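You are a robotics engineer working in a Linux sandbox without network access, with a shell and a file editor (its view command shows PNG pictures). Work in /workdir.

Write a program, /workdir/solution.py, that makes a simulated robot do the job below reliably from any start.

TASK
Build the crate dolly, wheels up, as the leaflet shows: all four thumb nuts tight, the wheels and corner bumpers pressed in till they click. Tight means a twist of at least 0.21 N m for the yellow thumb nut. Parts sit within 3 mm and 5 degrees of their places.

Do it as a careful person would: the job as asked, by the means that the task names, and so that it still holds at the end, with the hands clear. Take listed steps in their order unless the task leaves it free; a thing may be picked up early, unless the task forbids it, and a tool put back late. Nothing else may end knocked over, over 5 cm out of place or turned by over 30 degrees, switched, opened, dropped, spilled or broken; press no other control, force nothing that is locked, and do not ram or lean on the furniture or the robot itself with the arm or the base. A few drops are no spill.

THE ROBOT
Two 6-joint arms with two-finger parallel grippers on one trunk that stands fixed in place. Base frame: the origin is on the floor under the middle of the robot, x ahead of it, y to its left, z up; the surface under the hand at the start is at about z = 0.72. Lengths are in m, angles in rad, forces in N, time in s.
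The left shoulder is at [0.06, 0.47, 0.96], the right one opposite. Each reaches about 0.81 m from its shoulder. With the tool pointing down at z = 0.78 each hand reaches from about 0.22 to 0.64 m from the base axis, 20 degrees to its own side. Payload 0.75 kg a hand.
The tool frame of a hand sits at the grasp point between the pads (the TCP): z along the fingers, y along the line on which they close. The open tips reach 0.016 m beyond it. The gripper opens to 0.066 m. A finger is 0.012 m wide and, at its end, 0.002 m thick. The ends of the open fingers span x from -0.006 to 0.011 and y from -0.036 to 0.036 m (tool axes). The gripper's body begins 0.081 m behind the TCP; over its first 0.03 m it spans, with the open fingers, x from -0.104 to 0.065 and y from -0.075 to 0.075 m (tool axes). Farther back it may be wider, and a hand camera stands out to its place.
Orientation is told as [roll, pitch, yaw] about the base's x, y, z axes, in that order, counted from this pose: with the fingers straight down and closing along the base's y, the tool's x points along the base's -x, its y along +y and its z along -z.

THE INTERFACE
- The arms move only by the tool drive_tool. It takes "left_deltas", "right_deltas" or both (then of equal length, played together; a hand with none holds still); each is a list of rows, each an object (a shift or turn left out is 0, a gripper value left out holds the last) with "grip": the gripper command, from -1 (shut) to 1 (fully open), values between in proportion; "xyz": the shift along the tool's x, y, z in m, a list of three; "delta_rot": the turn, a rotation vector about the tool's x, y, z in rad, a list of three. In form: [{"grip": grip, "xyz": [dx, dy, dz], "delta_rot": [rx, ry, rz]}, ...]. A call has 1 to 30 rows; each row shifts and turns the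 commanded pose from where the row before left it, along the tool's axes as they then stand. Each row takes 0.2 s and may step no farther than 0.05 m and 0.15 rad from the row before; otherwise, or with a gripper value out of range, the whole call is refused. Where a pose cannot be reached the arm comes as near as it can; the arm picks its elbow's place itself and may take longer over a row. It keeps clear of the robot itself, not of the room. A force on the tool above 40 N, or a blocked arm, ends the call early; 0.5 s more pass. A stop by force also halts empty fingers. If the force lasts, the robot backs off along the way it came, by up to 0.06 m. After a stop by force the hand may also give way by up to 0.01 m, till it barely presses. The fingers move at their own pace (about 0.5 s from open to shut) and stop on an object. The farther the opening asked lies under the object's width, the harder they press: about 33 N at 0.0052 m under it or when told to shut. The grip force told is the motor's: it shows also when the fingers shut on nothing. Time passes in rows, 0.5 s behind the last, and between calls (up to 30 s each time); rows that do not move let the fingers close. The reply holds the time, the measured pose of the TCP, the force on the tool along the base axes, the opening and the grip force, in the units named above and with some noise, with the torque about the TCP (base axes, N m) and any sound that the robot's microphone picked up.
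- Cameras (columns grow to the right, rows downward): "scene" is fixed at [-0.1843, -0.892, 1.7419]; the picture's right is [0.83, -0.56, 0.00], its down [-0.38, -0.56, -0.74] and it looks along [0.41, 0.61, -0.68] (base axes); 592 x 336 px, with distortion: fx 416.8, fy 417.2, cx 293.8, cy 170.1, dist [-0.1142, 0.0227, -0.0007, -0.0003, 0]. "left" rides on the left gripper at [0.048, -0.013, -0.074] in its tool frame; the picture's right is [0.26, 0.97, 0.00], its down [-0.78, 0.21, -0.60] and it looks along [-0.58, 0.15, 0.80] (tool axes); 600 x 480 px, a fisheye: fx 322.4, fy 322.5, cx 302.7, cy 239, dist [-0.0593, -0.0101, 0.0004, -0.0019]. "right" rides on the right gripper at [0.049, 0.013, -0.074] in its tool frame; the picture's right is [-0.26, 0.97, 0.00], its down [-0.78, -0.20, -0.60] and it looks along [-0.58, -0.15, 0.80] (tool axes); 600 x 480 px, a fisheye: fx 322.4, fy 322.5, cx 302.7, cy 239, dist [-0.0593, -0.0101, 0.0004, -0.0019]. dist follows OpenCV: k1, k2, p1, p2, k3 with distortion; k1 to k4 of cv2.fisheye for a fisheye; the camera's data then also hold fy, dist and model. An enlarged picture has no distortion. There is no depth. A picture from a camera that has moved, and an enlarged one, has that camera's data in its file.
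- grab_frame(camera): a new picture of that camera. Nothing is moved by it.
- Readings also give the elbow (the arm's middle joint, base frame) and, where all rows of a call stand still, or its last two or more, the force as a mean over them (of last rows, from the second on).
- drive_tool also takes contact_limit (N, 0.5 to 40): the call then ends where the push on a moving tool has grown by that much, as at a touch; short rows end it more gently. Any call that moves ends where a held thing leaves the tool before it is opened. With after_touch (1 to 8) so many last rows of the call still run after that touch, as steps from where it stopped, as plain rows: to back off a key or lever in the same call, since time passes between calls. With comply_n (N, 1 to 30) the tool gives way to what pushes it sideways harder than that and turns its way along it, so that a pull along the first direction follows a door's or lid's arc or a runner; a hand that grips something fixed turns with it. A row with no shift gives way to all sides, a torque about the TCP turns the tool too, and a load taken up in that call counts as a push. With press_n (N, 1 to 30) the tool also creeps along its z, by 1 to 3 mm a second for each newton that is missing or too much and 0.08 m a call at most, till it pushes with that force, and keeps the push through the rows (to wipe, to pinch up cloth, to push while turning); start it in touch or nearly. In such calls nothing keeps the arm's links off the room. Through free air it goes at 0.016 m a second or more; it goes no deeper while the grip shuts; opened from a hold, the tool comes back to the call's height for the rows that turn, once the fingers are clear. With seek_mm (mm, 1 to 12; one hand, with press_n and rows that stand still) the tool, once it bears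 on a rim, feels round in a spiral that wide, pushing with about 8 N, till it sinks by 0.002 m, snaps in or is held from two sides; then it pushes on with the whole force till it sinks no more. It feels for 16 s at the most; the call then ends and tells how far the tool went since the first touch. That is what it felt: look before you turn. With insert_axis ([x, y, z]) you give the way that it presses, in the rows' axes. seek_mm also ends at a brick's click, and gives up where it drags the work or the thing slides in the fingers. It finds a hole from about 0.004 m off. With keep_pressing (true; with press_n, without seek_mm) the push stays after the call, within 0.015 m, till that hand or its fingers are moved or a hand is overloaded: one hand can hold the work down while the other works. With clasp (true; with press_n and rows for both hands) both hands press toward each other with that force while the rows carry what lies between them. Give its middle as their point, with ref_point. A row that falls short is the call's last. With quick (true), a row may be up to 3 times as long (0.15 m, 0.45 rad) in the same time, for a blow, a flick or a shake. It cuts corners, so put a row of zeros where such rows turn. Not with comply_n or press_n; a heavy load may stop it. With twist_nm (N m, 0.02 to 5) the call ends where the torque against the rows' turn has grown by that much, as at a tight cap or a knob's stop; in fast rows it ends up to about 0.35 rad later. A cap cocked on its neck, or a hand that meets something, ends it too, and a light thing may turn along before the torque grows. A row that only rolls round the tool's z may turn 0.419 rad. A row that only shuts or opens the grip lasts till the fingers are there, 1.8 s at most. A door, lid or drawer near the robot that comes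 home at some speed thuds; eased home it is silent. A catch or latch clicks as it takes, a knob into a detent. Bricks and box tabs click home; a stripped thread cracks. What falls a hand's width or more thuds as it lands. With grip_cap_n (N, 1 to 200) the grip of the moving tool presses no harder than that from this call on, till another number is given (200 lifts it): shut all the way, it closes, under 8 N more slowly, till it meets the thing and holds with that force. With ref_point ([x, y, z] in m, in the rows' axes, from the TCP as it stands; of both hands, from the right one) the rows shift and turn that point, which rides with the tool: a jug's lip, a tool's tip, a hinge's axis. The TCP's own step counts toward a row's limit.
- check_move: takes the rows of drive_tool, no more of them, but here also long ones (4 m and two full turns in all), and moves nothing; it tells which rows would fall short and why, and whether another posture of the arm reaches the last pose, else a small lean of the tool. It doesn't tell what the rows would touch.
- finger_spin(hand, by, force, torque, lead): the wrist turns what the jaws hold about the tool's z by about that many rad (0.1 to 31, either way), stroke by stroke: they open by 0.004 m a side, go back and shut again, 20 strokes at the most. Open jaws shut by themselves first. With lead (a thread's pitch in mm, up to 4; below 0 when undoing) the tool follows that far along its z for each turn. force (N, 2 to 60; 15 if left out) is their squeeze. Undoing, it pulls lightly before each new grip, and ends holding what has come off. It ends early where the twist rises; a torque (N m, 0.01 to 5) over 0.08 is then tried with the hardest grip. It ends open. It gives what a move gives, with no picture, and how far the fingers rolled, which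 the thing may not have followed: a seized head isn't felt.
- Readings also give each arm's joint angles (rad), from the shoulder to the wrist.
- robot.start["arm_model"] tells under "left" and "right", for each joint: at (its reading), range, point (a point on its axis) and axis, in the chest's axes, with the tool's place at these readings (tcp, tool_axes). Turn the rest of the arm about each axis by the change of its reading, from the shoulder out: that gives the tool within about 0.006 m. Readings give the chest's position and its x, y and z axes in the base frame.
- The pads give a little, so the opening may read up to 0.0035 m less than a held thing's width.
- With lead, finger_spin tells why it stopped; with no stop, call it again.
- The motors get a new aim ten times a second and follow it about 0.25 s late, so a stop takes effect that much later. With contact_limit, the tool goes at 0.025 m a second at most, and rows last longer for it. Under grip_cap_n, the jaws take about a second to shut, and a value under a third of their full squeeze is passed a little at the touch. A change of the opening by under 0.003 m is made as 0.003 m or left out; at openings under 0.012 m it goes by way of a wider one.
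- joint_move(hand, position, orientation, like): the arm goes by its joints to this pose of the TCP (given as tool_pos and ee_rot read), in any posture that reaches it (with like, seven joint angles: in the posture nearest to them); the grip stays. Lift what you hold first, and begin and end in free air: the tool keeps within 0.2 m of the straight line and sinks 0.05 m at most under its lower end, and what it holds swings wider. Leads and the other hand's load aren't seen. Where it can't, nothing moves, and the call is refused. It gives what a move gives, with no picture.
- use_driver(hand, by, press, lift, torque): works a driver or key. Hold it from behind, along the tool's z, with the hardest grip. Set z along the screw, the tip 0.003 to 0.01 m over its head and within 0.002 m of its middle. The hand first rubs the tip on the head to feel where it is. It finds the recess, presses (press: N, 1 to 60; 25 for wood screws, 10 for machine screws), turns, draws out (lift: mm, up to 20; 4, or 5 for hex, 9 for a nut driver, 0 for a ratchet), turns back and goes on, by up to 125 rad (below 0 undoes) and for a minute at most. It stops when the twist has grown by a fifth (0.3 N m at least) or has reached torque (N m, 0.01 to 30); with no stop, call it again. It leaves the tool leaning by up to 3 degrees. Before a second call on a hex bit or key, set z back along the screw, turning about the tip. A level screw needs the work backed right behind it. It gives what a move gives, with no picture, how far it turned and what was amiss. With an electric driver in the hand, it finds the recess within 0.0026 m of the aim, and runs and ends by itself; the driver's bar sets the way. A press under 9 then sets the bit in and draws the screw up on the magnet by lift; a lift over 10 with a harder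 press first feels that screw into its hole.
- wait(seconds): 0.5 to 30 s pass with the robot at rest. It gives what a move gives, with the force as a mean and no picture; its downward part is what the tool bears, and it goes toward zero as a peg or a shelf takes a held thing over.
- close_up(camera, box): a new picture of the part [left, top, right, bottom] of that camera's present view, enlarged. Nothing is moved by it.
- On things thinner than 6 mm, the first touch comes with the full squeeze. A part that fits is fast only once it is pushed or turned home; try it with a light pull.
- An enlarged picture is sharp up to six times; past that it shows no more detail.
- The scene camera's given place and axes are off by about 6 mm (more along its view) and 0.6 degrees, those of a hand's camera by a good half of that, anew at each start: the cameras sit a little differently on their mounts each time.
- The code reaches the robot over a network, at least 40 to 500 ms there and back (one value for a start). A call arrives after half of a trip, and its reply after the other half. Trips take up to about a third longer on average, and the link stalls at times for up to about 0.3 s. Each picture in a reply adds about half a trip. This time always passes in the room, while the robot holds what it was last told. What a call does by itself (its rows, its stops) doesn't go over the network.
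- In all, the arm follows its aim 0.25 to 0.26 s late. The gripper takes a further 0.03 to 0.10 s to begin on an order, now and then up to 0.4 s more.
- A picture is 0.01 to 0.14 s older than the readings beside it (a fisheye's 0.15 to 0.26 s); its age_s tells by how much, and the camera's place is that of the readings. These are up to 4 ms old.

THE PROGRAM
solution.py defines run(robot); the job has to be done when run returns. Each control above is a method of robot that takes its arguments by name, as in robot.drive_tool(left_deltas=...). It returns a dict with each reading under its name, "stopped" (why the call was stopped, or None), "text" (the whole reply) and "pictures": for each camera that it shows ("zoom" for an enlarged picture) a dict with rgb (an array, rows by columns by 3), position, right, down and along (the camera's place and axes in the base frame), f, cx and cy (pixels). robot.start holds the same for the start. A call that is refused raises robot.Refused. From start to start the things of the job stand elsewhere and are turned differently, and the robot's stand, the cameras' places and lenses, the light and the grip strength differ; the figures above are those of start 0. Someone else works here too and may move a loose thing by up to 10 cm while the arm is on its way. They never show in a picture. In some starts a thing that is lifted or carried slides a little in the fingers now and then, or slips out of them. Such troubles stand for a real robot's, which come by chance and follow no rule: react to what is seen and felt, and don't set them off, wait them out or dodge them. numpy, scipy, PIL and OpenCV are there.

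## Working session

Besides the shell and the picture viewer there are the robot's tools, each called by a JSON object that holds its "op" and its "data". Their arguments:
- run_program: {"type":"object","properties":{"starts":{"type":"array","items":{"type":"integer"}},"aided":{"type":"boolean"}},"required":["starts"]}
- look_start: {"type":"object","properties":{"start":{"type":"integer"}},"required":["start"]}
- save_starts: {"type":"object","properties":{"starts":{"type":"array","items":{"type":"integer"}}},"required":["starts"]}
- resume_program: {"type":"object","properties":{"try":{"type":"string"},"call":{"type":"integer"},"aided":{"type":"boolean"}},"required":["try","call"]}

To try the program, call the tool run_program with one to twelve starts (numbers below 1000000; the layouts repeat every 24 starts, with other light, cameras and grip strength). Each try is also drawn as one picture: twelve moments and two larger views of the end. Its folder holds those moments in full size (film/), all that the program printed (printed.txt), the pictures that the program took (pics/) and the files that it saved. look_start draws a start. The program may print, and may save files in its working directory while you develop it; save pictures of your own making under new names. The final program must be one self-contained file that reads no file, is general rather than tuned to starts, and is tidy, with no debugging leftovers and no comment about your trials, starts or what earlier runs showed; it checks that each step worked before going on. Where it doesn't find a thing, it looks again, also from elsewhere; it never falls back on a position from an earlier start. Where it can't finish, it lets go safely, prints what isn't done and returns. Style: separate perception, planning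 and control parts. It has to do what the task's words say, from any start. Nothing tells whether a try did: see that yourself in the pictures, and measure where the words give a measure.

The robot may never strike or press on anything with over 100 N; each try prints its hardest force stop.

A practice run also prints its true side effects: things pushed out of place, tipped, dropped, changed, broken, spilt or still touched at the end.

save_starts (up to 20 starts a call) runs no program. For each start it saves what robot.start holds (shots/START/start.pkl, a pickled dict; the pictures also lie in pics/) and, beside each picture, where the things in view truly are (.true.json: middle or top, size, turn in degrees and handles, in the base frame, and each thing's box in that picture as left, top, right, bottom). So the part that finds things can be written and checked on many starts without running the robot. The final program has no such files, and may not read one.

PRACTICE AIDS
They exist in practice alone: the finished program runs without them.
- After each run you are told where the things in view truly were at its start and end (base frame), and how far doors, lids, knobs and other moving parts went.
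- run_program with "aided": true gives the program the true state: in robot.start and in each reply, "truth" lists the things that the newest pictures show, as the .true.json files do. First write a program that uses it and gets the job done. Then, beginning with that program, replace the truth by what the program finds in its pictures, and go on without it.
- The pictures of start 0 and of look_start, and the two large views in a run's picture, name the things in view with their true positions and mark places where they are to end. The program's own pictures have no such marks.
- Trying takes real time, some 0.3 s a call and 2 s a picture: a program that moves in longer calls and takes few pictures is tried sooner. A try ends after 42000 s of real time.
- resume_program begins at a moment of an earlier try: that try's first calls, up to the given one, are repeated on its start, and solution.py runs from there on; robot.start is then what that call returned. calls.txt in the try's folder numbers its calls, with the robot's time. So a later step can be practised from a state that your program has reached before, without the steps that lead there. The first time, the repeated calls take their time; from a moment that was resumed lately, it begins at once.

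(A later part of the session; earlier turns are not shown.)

```bash
cd /workdir && ls && ls src src_old tmp runs && wc -l src/*.py
```

```text
pics
runs
shots
solution.py
src
src_old
start0
tmp
runs:
002_start1
004_start0
005_start0
006_start0
007_start0
008_start0
009_start0
009_start10
009_start22
009_start5
010_start0
010_start1
010_start2
010_start3
011_start0
011_start2
011_start20
011_start9
012_start0
012_start11
012_start2
012_start9
013_start0
014_start0
015_start0
016_start0
016_start14
016_start19
017_start24
017_start25
017_start26
017_start27
017_start28
017_start29
017_start30
017_start31
017_start32
017_start33
017_start34
017_start35

src:
__pycache__
dev.py
devarm.py
devfit.py
devparts.py
devx.py
p0_base.py
p1_shape.py
p1b_kit.py
p2_kin.py
p3_view.py
p4_belief.py
p4b_world.py
p5_hand.py
p6_sight.py
replay.py
xlog.py

src_old:
__pycache__
dev.py
devarm.py
devfit.py
devparts.py
devx.py
finddeck.py
p0_base.py
p1_shape.py
p1b_kit.py
p2_kin.py
p3_view.py
p4_belief.py
p5_hand.py
p6_sight.py
xlog.py

tmp:
G.pkl
G2.pkl
G3.pkl
G4.pkl
P.pkl
__pycache__
a.png
b.png
brass.py
c1.pkl
c1.py
c2.py
c3.py
c4.py
col.py
cols.py
f1.py
f2.py
f3.py
f4.py
finddeck.py
g1.py
g2.py
g3.py
g4.py
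g5.py
g6.py
g7.py
g8.py
h1.py
ims.pkl
l1.py
l2.py
layout0.pkl
layout1.pkl
layout10.pkl
layout11.pkl
layout2.pkl
layout3.pkl
layout4.pkl
layout5.pkl
layout6.pkl
layout7.pkl
layout8.pkl
layout9.pkl
mont.py
o0.png
o1.png
o1.txt
o2.png
o2.txt
ortho.py
p1.pkl
p1.py
plot.py
t_anchor.py
t_bundle.py
t_scan.py
truth.py
   23 src/dev.py
   34 src/devarm.py
   62 src/devfit.py
   68 src/devparts.py
  106 src/devx.py
   71 src/p0_base.py
  138 src/p1_shape.py
  167 src/p1b_kit.py
   83 src/p2_kin.py
  296 src/p3_view.py
  108 src/p4_belief.py
   94 src/p4b_world.py
  163 src/p5_hand.py
  231 src/p6_sight.py
   31 src/replay.py
   20 src/xlog.py
 1695 total
```

```bash
cd /workdir && cat src/p0_base.py src/p1_shape.py src/p1b_kit.py
```

```text
import math

import cv2
import numpy as np
from scipy.spatial import ConvexHull
from scipy.spatial.transform import Rotation

MM = 0.001
DEG = math.pi / 180
EX, EY, EZ = np.eye(3)


# ======================================================================
# Rigid motions
# ======================================================================

def unit(v):
    v = np.asarray(v, float)
    return v / np.maximum(np.linalg.norm(v, axis=-1, keepdims=True), 1e-12)


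def turn(vector):
    return cv2.Rodrigues(np.array(vector, float))[0]


def turn_vector(matrix):
    return Rotation.from_matrix(matrix[:3, :3]).as_rotvec()


def pose(position=(0, 0, 0), axes=None):
    out = np.eye(4)
    out[:3, 3] = position
    if axes is not None:
        out[:3, :3] = axes
    return out


def inverse(frame):
    return pose(-frame[:3, :3].T @ frame[:3, 3], frame[:3, :3].T)


def carry(frame, points):
    return np.asarray(points, float) @ frame[:3, :3].T + frame[:3, 3]


def shifted(frame, shift):
    return pose(frame[:3, 3] + shift, frame[:3, :3])


def twisted(frame, twist, pivot=None):
    """The frame turned by twist[3:] about the pivot, then shifted by twist[:3]."""
    pivot = frame[:3, 3] if pivot is None else pivot
    spin = turn(twist[3:])
    return pose(pivot + spin @ (frame[:3, 3] - pivot) + twist[:3], spin @ frame[:3, :3])


def twist_between(start, end):
    return np.r_[end[:3, 3] - start[:3, 3], turn_vector(end[:3, :3] @ start[:3, :3].T)]


def angle_between(a, b):
    return math.atan2(np.linalg.norm(np.cross(a, b)), np.dot(a, b))


def turn_onto(a, b):
    """The least rotation that takes direction a to direction b."""
    return turn(unit(np.cross(a, b)) * angle_between(a, b))


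def wrapped(angle, period=2 * math.pi):
    return (angle + period / 2) % period - period / 2
from p0_base import *
# ======================================================================
# Shapes: edges to match in pictures, and convex solids
# ======================================================================

COLOURS = (None, "blue", "light", "dark", "brass", "yellow", "red")
MARK = 2


class Solid:
    """A convex body, as the planes that bound it."""

    def __init__(self, corners):
        corners = np.asarray(corners, float).reshape(-1, 3)
        planes = ConvexHull(corners).equations
        self.planes = planes[np.unique(planes.round(4), axis=0, return_index=True)[1]]
        self.centre = (corners.min(0) + corners.max(0)) / 2
        self.radius = np.linalg.norm(corners - self.centre, axis=1).max()

    def hides(self, eye, points, margin):
        """Which points lie behind the body, grown by the margin, as seen from the eye."""
        rays = points - eye
        along = np.clip(rays @ (self.centre - eye) / (rays * rays).sum(1), 0, 1)
        miss = eye + along[:, None] * rays - self.centre
        hidden = (miss * miss).sum(1) < (self.radius + max(margin, 0)) ** 2
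        if hidden.any():
            height = self.planes[:, :3] @ eye + self.planes[:, 3] - margin
            slope = rays[hidden] @ self.planes[:, :3].T
            cross = -height / np.where(np.abs(slope) < 1e-12, 1e-12, slope)
            enter = np.where(slope <= -1e-12, cross, 0).max(1)
            leave = np.where(slope > -1e-12, cross, 1).min(1)
            hidden[hidden] = enter < np.minimum(leave, 1)
        return hidden

    def distance(self, points):
        return (points @ self.planes[:, :3].T + self.planes[:, 3]).max(1)


class Shape:
    """Points on the edges of a thing, each with its direction and the two faces that meet there.

    Edges take the step, the colour and the weight that are set when they are added.
    """

    def __init__(self, colour=None, step=1.0 * MM, weight=1.0):
        self.colour, self.step, self.weight = colour, step, weight
        self.edges = np.zeros((0, 18))
        self.solids = []

    def counts(self, lengths):
        return np.maximum(1, np.round(lengths / self.step)).astype(int)

    def add_edges(self, start, end, face_a, face_b, sharp, outward=None):
        outward = unit(np.add(face_a, face_b)) if outward is None else outward
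        start, end, face_a, face_b, outward = (
            np.reshape(v, (-1, 3)) for v in np.broadcast_arrays(start, end, face_a, face_b, outward))
        counts = self.counts(np.linalg.norm(end - start, axis=1))
        index = np.repeat(np.arange(len(counts)), counts)
        share = np.concatenate([(np.arange(n) + 0.5) / n for n in counts])[:, None]
        points = start[index] + share * (end - start)[index]
        traits = np.tile([sharp, COLOURS.index(self.colour), self.weight], (len(index), 1))
        rows = np.c_[points, unit(end - start)[index], face_a[index], face_b[index], outward[index], traits]
        self.edges = np.vstack([self.edges, rows])

    def loft(self, rings, sharp_rings, sharp_sides=False, solid=True):
        """A body through closed rings that run anticlockwise about the way from first to last."""
        rings = np.asarray(rings, float)
        following = np.roll(rings, -1, axis=1)
        faces = unit(np.cross(following[:-1] + following[1:] - rings[:-1] - rings[1:],
                              rings[1:] - rings[:-1]))
        cap = unit(np.cross(rings[0], following[0]).sum(0))
        bands = [-cap, *faces, cap]
        for k, ring in enumerate(rings):
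            self.add_edges(ring, following[k], bands[k], bands[k + 1], k in sharp_rings)
        self.add_edges(rings[:-1], rings[1:], np.roll(faces, 1, axis=1), faces, sharp_sides)
        if solid:
            self.solids.append(Solid(rings[:, ::max(1, rings.shape[1] // 16)]))

    def lathe(self, profile, sharp_rings, frame=np.eye(4), solid=True):
        """A round body about z, from (radius, height) pairs."""
        self.loft([carry(frame, circle(r, z)) for r, z in profile], sharp_rings, solid=solid)

    def prism(self, outline, low, high, frame=np.eye(4), solid=True):
        rings = [carry(frame, [(x, y, z) for x, y in outline]) for z in (low, high)]
        self.loft(rings, (0, 1), sharp_sides=True, solid=solid)

    def box(self, low, high):
        outline = [low[:2], (high[0], low[1]), high[:2], (low[0], high[1])]
        self.prism(outline, low[2], high[2])

    def mark(self, radius, frame):
        """A circle on a face: the rim of a hole or the border of a colour."""
        ring = carry(frame, circle(radius, 0))
        self.add_edges(ring, np.roll(ring, -1, axis=0), frame[:3, 2], frame[:3, 2], MARK,
                       unit(ring - frame[:3, 3]))

    def outline(self, eye):
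        """The edge points that face the eye: place, direction, outward side, colour within, weight."""
        sight = eye - self.edges[:, :3]
        a = (sight * self.edges[:, 6:9]).sum(1) > 0
        b = (sight * self.edges[:, 9:12]).sum(1) > 0
        shown = (a != b) | (a & (self.edges[:, 15] > 0))
        edges = self.edges[shown]
        colours = edges[:, 16] * ((a != b)[shown] | (edges[:, 15] == MARK))
        return edges[:, :3], edges[:, 3:6], edges[:, 12:15], colours.astype(int), edges[:, 17]


def circle(radius, height, count=48):
    angles = np.arange(count) * 2 * math.pi / count
    return np.c_[radius * np.cos(angles), radius * np.sin(angles), np.full(count, height)]


def rounded_rectangle(half_x, half_y, radius, height):
    ring = []
    for k, (sx, sy) in enumerate(((1, 1), (-1, 1), (-1, -1), (1, -1))):
        for angle in (k + np.linspace(0, 1, 8)) * math.pi / 2:
            ring.append((sx * (half_x - radius) + radius * math.cos(angle),
                         sy * (half_y - radius) + radius * math.sin(angle), height))
    return np.array(ring)


class Body:
    """A shape at a pose; the margin grows it where it hides other things."""

    def __init__(self, shape, frame, margin=-0.3 * MM, weight=1.0):
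        self.shape, self.frame, self.margin, self.weight = shape, frame, margin, weight

    def hides(self, eye, points):
        back = inverse(self.frame)
        eye, points = carry(back, eye), carry(back, points)
        hidden = np.zeros(len(points), bool)
        for solid in self.shape.solids:
            hidden |= solid.hides(eye, points, self.margin)
        return hidden

    def distance(self, points):
        local = carry(inverse(self.frame), points)
        return np.min([solid.distance(local) for solid in self.shape.solids], axis=0)
from p0_base import *
from p1_shape import *
from p2_kin import *
# ======================================================================
# The kit and the hand: shapes and sizes
# ======================================================================

TABLE_TOP = 0.720
MAT_THICKNESS, DECK_THICKNESS, SLAB = 6 * MM, 16 * MM, 10 * MM
MAT_TOP = TABLE_TOP + MAT_THICKNESS
ROW, STUD, PIN = 66 * MM, 72 * MM, 135 * MM
PEG_X, PEG_Y = 112 * MM, 187 * MM
DECK_HALF = np.array([125, 200]) * MM
STUD_HEIGHT, PEG_HEIGHT = 26 * MM, 12.8 * MM
BRACE_THICKNESS, PLATE_THICKNESS = 8 * MM, 3 * MM
AXLE_HEIGHT, CHEEK_HEIGHT = 33.5 * MM, 42 * MM
WHEEL_RADIUS, AXLE_REACH = 25 * MM, 19 * MM
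NUT_HEIGHT, BUMPER_HEIGHT = 16 * MM, 21 * MM
TIP = 15.7 * MM
TIP_MIDDLE = 5 * MM
FULL_WIDTH = 66 * MM
CORNERS = [(sx, sy) for sx in (1, -1) for sy in (1, -1)]
Z_TO_X = np.array([[0.0, 0, 1], [1, 0, 0], [0, 1, 0]])


def millimetres(values):
    return np.array(values, float) * MM


def deck_shape():
    """Origin in the middle of the face that carries the studs; y along the rows."""
    shape = Shape("blue", step=1.5 * MM)
    shape.loft([rounded_rectangle(*(DECK_HALF - inset), 16 * MM - inset, z)
                for inset, z in ((0, -SLAB), (0, -0.8 * MM), (0.8 * MM, 0))], ())
    on_corner = (np.abs(shape.edges[:, :2]) > DECK_HALF - 16 * MM).all(1)
    shape.edges = shape.edges[on_corner | (shape.edges[:, 2] > -0.99 * SLAB)]
    for half in DECK_HALF - 16 * MM * np.eye(2):
        lips = Shape("blue", step=1.5 * MM)
        lips.box(np.r_[-half, -DECK_THICKNESS], np.r_[half, -SLAB])
        shape.edges = np.vstack([shape.edges, lips.edges[lips.edges[:, 2] < -1.01 * SLAB]])
        shape.solids += lips.solids
    shape.colour, shape.weight = None, 0.12
    for x in (-28, 0, 28):
        shape.box(millimetres((x - 0.6, -180, 0)), millimetres((x + 0.6, 180, 4)))
    shape.step, shape.weight = 0.7 * MM, 2.0
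    for sx, sy in CORNERS:
        for x, y, radius, height, chamfer in ((ROW, STUD, 3.8 * MM, STUD_HEIGHT, 0.7 * MM),
                                              (ROW, PIN, 3.75 * MM, 12.4 * MM, 1.05 * MM),
                                              (PEG_X, PEG_Y, 5.7 * MM, PEG_HEIGHT, 1.2 * MM)):
            shape.lathe([(radius, 0), (radius, height - chamfer), (radius - chamfer, height)],
                        (2,), pose((sx * x, sy * y, 0)))
    return shape


def fixtures_shape():
    """The blocks for the braces and the chocks for the wheels, from the middle of the mat's top."""
    shape = Shape("dark", weight=0.5)
    for middle, half, height in FIXTURES:
        shape.box(np.r_[middle - half, 0], np.r_[middle + half, height])
    return shape


def mat_shape():
    shape = fixtures_shape()
    shape.step, shape.weight = 2 * MM, 0.6
    shape.box(np.r_[-MAT_HALF, -MAT_THICKNESS], np.r_[MAT_HALF, 0])
    return shape


def brace_shape():
    """Origin in the middle of the underside; y along it."""
    shape = Shape()
    shape.box(millimetres((-19.9, -155, 0)), millimetres((19.9, 155, 8)))
    shape.edges[:, 17] += 1.5 * (np.abs(shape.edges[:, 1]) > 154.9 * MM)
    shape.colour, shape.weight = "dark", 3.0
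    for y in (-PIN, -STUD, STUD, PIN):
        shape.mark(4.2 * MM, pose((0, y, BRACE_THICKNESS)))
    return shape


def fork_shape():
    """Origin under the hole between the cheeks; the tail points along -y."""
    shape = Shape()
    for y in (0, STUD - PIN):
        shape.mark(4.7 * MM, pose((0, y, PLATE_THICKNESS)))
    shape.colour = "brass"
    shape.box(millimetres((-16.3, -76.8, 0)), millimetres((16.3, 19.6, 3)))
    half = millimetres([(19.6, 3), (13.2, 30.5), (11.8, 42), (6.2, 42), (4.2, 39.5), (4.2, 30.5)])
    for x in millimetres((-16.3, 13.5)):
        shape.prism([*half, *(half[::-1] * (-1, 1))], 0, 2.8 * MM, pose((x, 0, 0), Z_TO_X), solid=False)
        for piece in (half[1:], half[1:] * (-1, 1), [*half[:2], *(half[:2] * (-1, 1))]):
            shape.solids.append(Solid([(x + t, y, z) for y, z in piece for t in (0, 2.8 * MM)]))
    return shape


def nut_shape():
    """Origin in the middle of the underside."""
    shape = Shape("yellow")
    shape.lathe(millimetres([(8, 0), (8, 6)]), (0,))
    shape.lathe(millimetres([(14.7, 6), (14.7, 15.4), (14.2, 16)]), (0,))
    shape.colour = None
    shape.mark(4.4 * MM, pose((0, 0, NUT_HEIGHT)))
    shape.mark(4.4 * MM, pose(axes=DOWN))
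    return shape


def wheel_shape():
    """Origin in the middle; z along the axle."""
    shape = Shape("dark")
    shoulder = [(21.9, 10.1), (23.45, 9.7), (24.6, 8.55), (25, 7)]
    shape.lathe(millimetres([(r, -z) for r, z in shoulder] + shoulder[::-1]), ())
    shape.colour, shape.weight = None, 0.4
    shape.lathe(millimetres([(8, -12.1), (8, 12.1)]), (0, 1))
    shape.weight = 1.0
    shape.lathe(millimetres([(3, -19), (3.9, -18.1), (3.9, 18.1), (3, 19)]), (0, 3))
    shape.colour = "red"
    shape.mark(18 * MM, pose((0, 0, 10.1 * MM)))
    shape.mark(18 * MM, pose((0, 0, -10.1 * MM), DOWN))
    return shape


def bumper_shape():
    """Origin in the middle of the underside."""
    shape = Shape("dark")
    shape.lathe(millimetres([(15, 0), (18, 3), (18, 18), (15, 21)]), ())
    shape.weight = 0.5
    shape.mark(6.5 * MM, pose(axes=DOWN))
    return shape


def finger_shape(side):
    """In the tool's axes, with the jaws shut."""
    def section(back, front, inner, outer, z):
        ring = millimetres([(back, inner, z), (front, inner, z), (front, outer, z), (back, outer, z)])
        return ring if side > 0 else (ring * (1, -1, 1))[::-1]

    shape = Shape()
    knuckle = section(-18, 20.2, 4.8, 23.3, -35)
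    shape.loft([knuckle, section(0.2, 10, -0.1, 1.8, 15.7)], ())
    shape.edges = shape.edges[shape.edges[:, 2] > -34.9 * MM]
    shape.solids.append(Solid([knuckle, section(-29, 24, 7, 34, -64)]))
    shape.solids.append(Solid([section(15, 22, 4.5, 27, -38), section(15, 29, 6, 34, -48),
                               section(15, 29, 7, 34, -64)]))
    return shape


MAT_HALF = np.array([172, 420]) * MM
DECK_HOME = pose((40 * MM, 0, DECK_THICKNESS))
BLOCK_X, BLOCK_HALF, BLOCK_HEIGHT = -135 * MM, millimetres((23, 4.8)), 10 * MM
BLOCK_YS = millimetres((-270, -70, 70, 270))
CHOCKS = millimetres([(x, y) for x in (15, 105) for y in (-328, 328)])
FIXTURES = ([(np.array([BLOCK_X, y]), BLOCK_HALF, BLOCK_HEIGHT) for y in BLOCK_YS]
            + [(middle + (x, 0), millimetres((2.9, 11.8)), 4 * MM)
               for middle in CHOCKS for x in millimetres((-16.5, 16.5))])
SHAPES = {"deck": deck_shape(), "mat": mat_shape(), "fixtures": fixtures_shape(), "brace": brace_shape(),
          "fork": fork_shape(), "nut": nut_shape(), "wheel": wheel_shape(), "bumper": bumper_shape()}
MIDDLES = {kind: (shape.edges[:, :3].min(0) + shape.edges[:, :3].max(0)) / 2 for kind, shape in SHAPES.items()}
CORES = {"brace": millimetres([(0, y, 4) for y in range(-140, 141, 20)]),
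         "fork": millimetres([(0, y, 1.5) for y in range(-65, 11, 15)] + [(x, 0, 17) for x in (-15, 15)]),
         "nut": millimetres([(0, 0, 11), *circle(9, 11, 6)]),
         "wheel": millimetres([(0, 0, 0), *circle(17, 0, 8)]),
         "bumper": millimetres([(0, 0, 10), *circle(11, 10, 6)])}
FINGERS = {side: finger_shape(side) for side in (1, -1)}


def finger_bodies(tool, width, margin):
    return [Body(FINGERS[side], tool @ pose((0, side * width / 2, 0)), margin) for side in (1, -1)]
```

```bash
cd /workdir && cat src/p2_kin.py src/p5_hand.py
```

```text
from p0_base import *
# ======================================================================
# Kinematics of one arm
# ======================================================================

DOWN = np.diag([-1.0, 1.0, -1.0])


def about_y(angle):
    c, s = math.cos(angle), math.sin(angle)
    return np.array([[c, 0, s], [0, 1, 0], [-s, 0, c]])


def about_z(angle):
    c, s = math.cos(angle), math.sin(angle)
    return np.array([[c, -s, 0], [s, c, 0], [0, 0, 1]])


class Chain:
    """Waist, shoulder, elbow and a three-joint wrist."""

    UPPER, FORE, HAND, CRANK = 0.3059, 0.3000, 0.1997, 0.1974
    LOW = np.array([-3.0, -1.75, 0.25, -3.0, 0.2, -3.0])
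    HIGH = np.array([3.0, 1.2, 3.0, 3.0, 2.17, 3.0])

    def __init__(self, shoulder):
        self.shoulder = np.array(shoulder, float)
        self.payload = 0.0

    def links(self, q):
        """The tool's pose, and a point on each joint's axis with that axis."""
        waist = about_z(q[0])
        fore = waist @ about_y(q[1] + q[2])
        rolled = fore @ about_z(q[3])
        tool = rolled @ about_y(q[4]) @ about_z(q[5])
        elbow = self.shoulder + self.UPPER * (waist @ about_y(q[1] + self.CRANK))[:, 2]
        wrist = elbow + self.FORE * fore[:, 2]
        points = np.array([self.shoulder, self.shoulder, elbow, wrist, wrist, wrist])
        axes = np.array([EZ, waist[:, 1], waist[:, 1], fore[:, 2], rolled[:, 1], tool[:, 2]])
        return pose(wrist + self.HAND * tool[:, 2], tool), points, axes

    def forward(self, q):
        return self.links(q)[0]

    def jacobian(self, q):
        tool, points, axes = self.links(q)
        return np.vstack([np.cross(axes, tool[:3, 3] - points).T, axes.T])

    def loads(self, q):
        """Each joint's load from the weight of arm and payload, as a share of what it bears held out level."""
        tool, points, axes = self.links(q)
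        hand = points[3] + 0.1 * tool[:3, 2]
        moments = np.zeros((6, 3))
        moments[1:5] = hand - points[1:5] + 1.2 * self.payload * (tool[:3, 3] - points[1:5])
        moments[1:3] += 0.8 * ((points[2] + points[3]) / 2 - points[1:3])
        moments[1] += 0.8 * 0.7 * (points[2] - points[1])
        return (np.cross(moments, -EZ) * axes).sum(1) / (1, 1.24, 0.52, 0.1, 0.1, 1)

    def wrist(self, tools):
        return tools[..., :3, 3] - self.HAND * tools[..., :3, 2] - self.shoulder

    def stretch(self, tools):
        """How far the wrist is from the shoulder."""
        return np.linalg.norm(self.wrist(tools), axis=-1)

    def solve(self, tools):
        """The joint angles for a pose or an array of poses, elbow up; out of reach, those of the straight arm."""
        x, y, z = np.moveaxis(self.wrist(tools), -1, 0)
        bend = (x * x + y * y + z * z - self.UPPER ** 2 - self.FORE ** 2) / (2 * self.UPPER * self.FORE)
        bend = np.arccos(np.clip(bend, -1, 1))
        lift = np.arctan2(np.hypot(x, y), z) - np.arctan2(
            self.FORE * np.sin(bend), self.UPPER + self.FORE * np.cos(bend))
        waist = np.arctan2(y, x)
        c, s, cw, sw = np.cos(lift + bend), np.sin(lift + bend), np.cos(waist), np.sin(waist)
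        fore = np.stack([cw * c, sw * c, -s, -sw, cw, 0 * c, cw * s, sw * s, c], -1)
        rest = fore.reshape(*np.shape(x), 3, 3) @ tools[..., :3, :3]
        return np.stack([waist, lift - self.CRANK, bend + self.CRANK,
                         np.arctan2(rest[..., 1, 2], rest[..., 0, 2]),
                         np.arccos(np.clip(rest[..., 2, 2], -1, 1)),
                         np.arctan2(rest[..., 2, 1], -rest[..., 2, 0])], -1)

    def allows(self, q, margin=0.0):
        return np.all((q > self.LOW + margin) & (q < self.HIGH - margin), axis=-1)
from p0_base import *
from p2_kin import *
from p1b_kit import *
from p4_belief import *
# ======================================================================
# Control: the arms
# ======================================================================

SIDES = ("left", "right")


class Trouble(Exception):
    """A step did not go as it should."""


def read_pose(reply, side):
    axes = Rotation.from_euler("xyz", reply[side + "_ee_rot"]).as_matrix() @ DOWN
    return pose(reply[side + "_tool_pos"], axes)


def blend(start, end, share):
    return twisted(start, share * twist_between(start, end))


def line(start, end, step, turn_step=0.1):
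    """Poses from behind the start up to the end."""
    twist = twist_between(start, end)
    count = math.ceil(max(np.linalg.norm(twist[:3]) / step, np.linalg.norm(twist[3:]) / turn_step, 1e-6))
    return [twisted(start, twist * (k + 1) / count) for k in range(count)]


class Hand:
    """One arm. Poses are true ones; the commands lead them by the joints' sag and friction."""

    SAG = np.array([[0, -2.5, 0, 0, 1.5, 0], [0, -28, -9, 0, 0, 0]]) * 1e-3
    BAND = np.array([[2, 1.5, 5.5, 2, 2, 1.5], [0, 16.5, 0, 0, 0, 0]]) * 1e-3
    REVERSAL = 1.2e-3

    def __init__(self, rig, side):
        self.rig, self.side = rig, side
        self.chain = rig.belief.chains[side]
        self.command = read_pose(rig.robot.start, side)
        self.way = np.zeros(6)
        self.trim = np.zeros((2, 6))
        self.mount = self.given_mount = None
        self.load = None
        self.read(rig.robot.start)
        self.goal = self.q

    def read(self, reply):
        self.note(read_pose(reply, self.side))
        self.width = reply[self.side + "_width"]
        self.squeeze = reply[self.side + "_finger_force"]
        self.force = np.array(reply[self.side + "_contact_force"])
        self.torque = np.array(reply[self.side + "_torque"])

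    def note(self, reading):
        self.q = self.chain.solve(reading)
        self.rig.belief.follow(self.side, self.q)

    @property
    def tool(self):
        return self.rig.belief.true_tool(self.side, self.q)

    def reading_for(self, tool):
        return self.rig.belief.reading_for(self.side, tool)

    def lead(self, q):
        loads = self.chain.loads(q)
        sag, band = self.SAG[0] + self.SAG[1] * loads, self.BAND[0] + self.BAND[1] * np.abs(loads)
        share = (self.way + 1) / 2
        return sag + band * self.way + (1 - share) * self.trim[0] + share * self.trim[1]

    def aim(self, q):
        """The command that brings the joints from their last goal to these readings."""
        self.way = np.clip(self.way + (q - self.goal) / self.REVERSAL, -1, 1)
        self.goal = q
        return self.chain.forward(q + self.lead(q))

    def aims(self, tools):
        return [self.aim(self.reading_for(tool)) for tool in tools]

    def learn_lag(self):
        """After a move through free air: lead further where a joint fell short, and start from here."""
        short = np.clip(self.goal - self.q, -0.02, 0.02)
        share = (self.way + 1) / 2
        self.trim += short * (0.15 + 0.35 * np.array([1 - share, share]))
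        self.trim = np.clip(self.trim, -0.05, 0.05)
        self.goal = self.q

    def follow(self, tools, still=1, free=True, **options):
        reply = self.rig.drive({self: self.aims(tools)}, still, **options)
        if free:
            self.learn_lag()
        return reply

    def move(self, tool, step=0.02, turn_step=0.1, **options):
        start = self.rig.belief.true_tool(self.side, self.goal)
        return self.follow(line(start, tool, step, turn_step), **options)

    def miss(self, tool, point=(0, 0, 0)):
        """The twist from where the tool is to this pose, taken at a point that rides with the tool."""
        return twist_between(self.tool @ pose(point), tool @ pose(point))

    def settle(self, tool, within=0.7 * MM, turn_within=0.012, tries=5, point=(0, 0, 0), weights=(1, 1, 1)):
        """Correct the pose in free air till it is near enough."""
        for _ in range(tries):
            miss = self.miss(tool, point)
            if np.linalg.norm(miss[:3] * weights) < within and np.linalg.norm(miss[3:]) < turn_within:
                return True
            self.follow([tool])
        return False

    def jump(self, q):
        """Go by the joints to these readings; this also tells the robot its command anew."""
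        command = self.aim(q)
        angles = Rotation.from_matrix(command[:3, :3] @ DOWN).as_euler("xyz")
        reply = self.rig.robot.joint_move(hand=self.side, position=command[:3, 3].tolist(),
                                          orientation=angles.tolist())
        self.command = command
        self.rig.read(reply)
        self.goal = self.q

    def grip(self, width, **options):
        row = {"grip": float(np.clip(2 * width / FULL_WIDTH - 1, -1, 1))}
        return self.rig.read(self.rig.robot.drive_tool(**{self.side + "_deltas": [row]}, **options))


class Rig:
    """The robot with both arms."""

    ROWS = 30

    def __init__(self, robot):
        self.robot = robot
        chest = np.array(robot.start["chest position"])
        self.belief = Belief({side: Chain(chest + robot.start["arm_model"][side]["point"][1]) for side in SIDES})
        self.hands = {side: Hand(self, side) for side in SIDES}

    def read(self, reply):
        for hand in self.hands.values():
            hand.read(reply)
        return reply

    def drive(self, commands, still=1, **options):
        """Take the hands through lists of commanded poses of equal length."""
        rows = {hand: [] for hand in commands}
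        for targets in zip(*commands.values()):
            count = max(len(line(hand.command, target, 0.045, 0.14)) for hand, target in zip(commands, targets))
            for hand, target in zip(commands, targets):
                start = hand.command
                for k in range(count):
                    after = blend(start, target, (k + 1) / count)
                    step = inverse(hand.command) @ after
                    rows[hand].append({"xyz": step[:3, 3].tolist(), "delta_rot": turn_vector(step).tolist()})
                    hand.command = after
        rows = {hand.side + "_deltas": steps + [{}] * still for hand, steps in rows.items()}
        for first in range(0, len(next(iter(rows.values()))), self.ROWS):
            part = {name: steps[first:first + self.ROWS] for name, steps in rows.items()}
            reply = self.read(self.robot.drive_tool(**part, **options))
            if reply["stopped"]:
                break
        return reply
```

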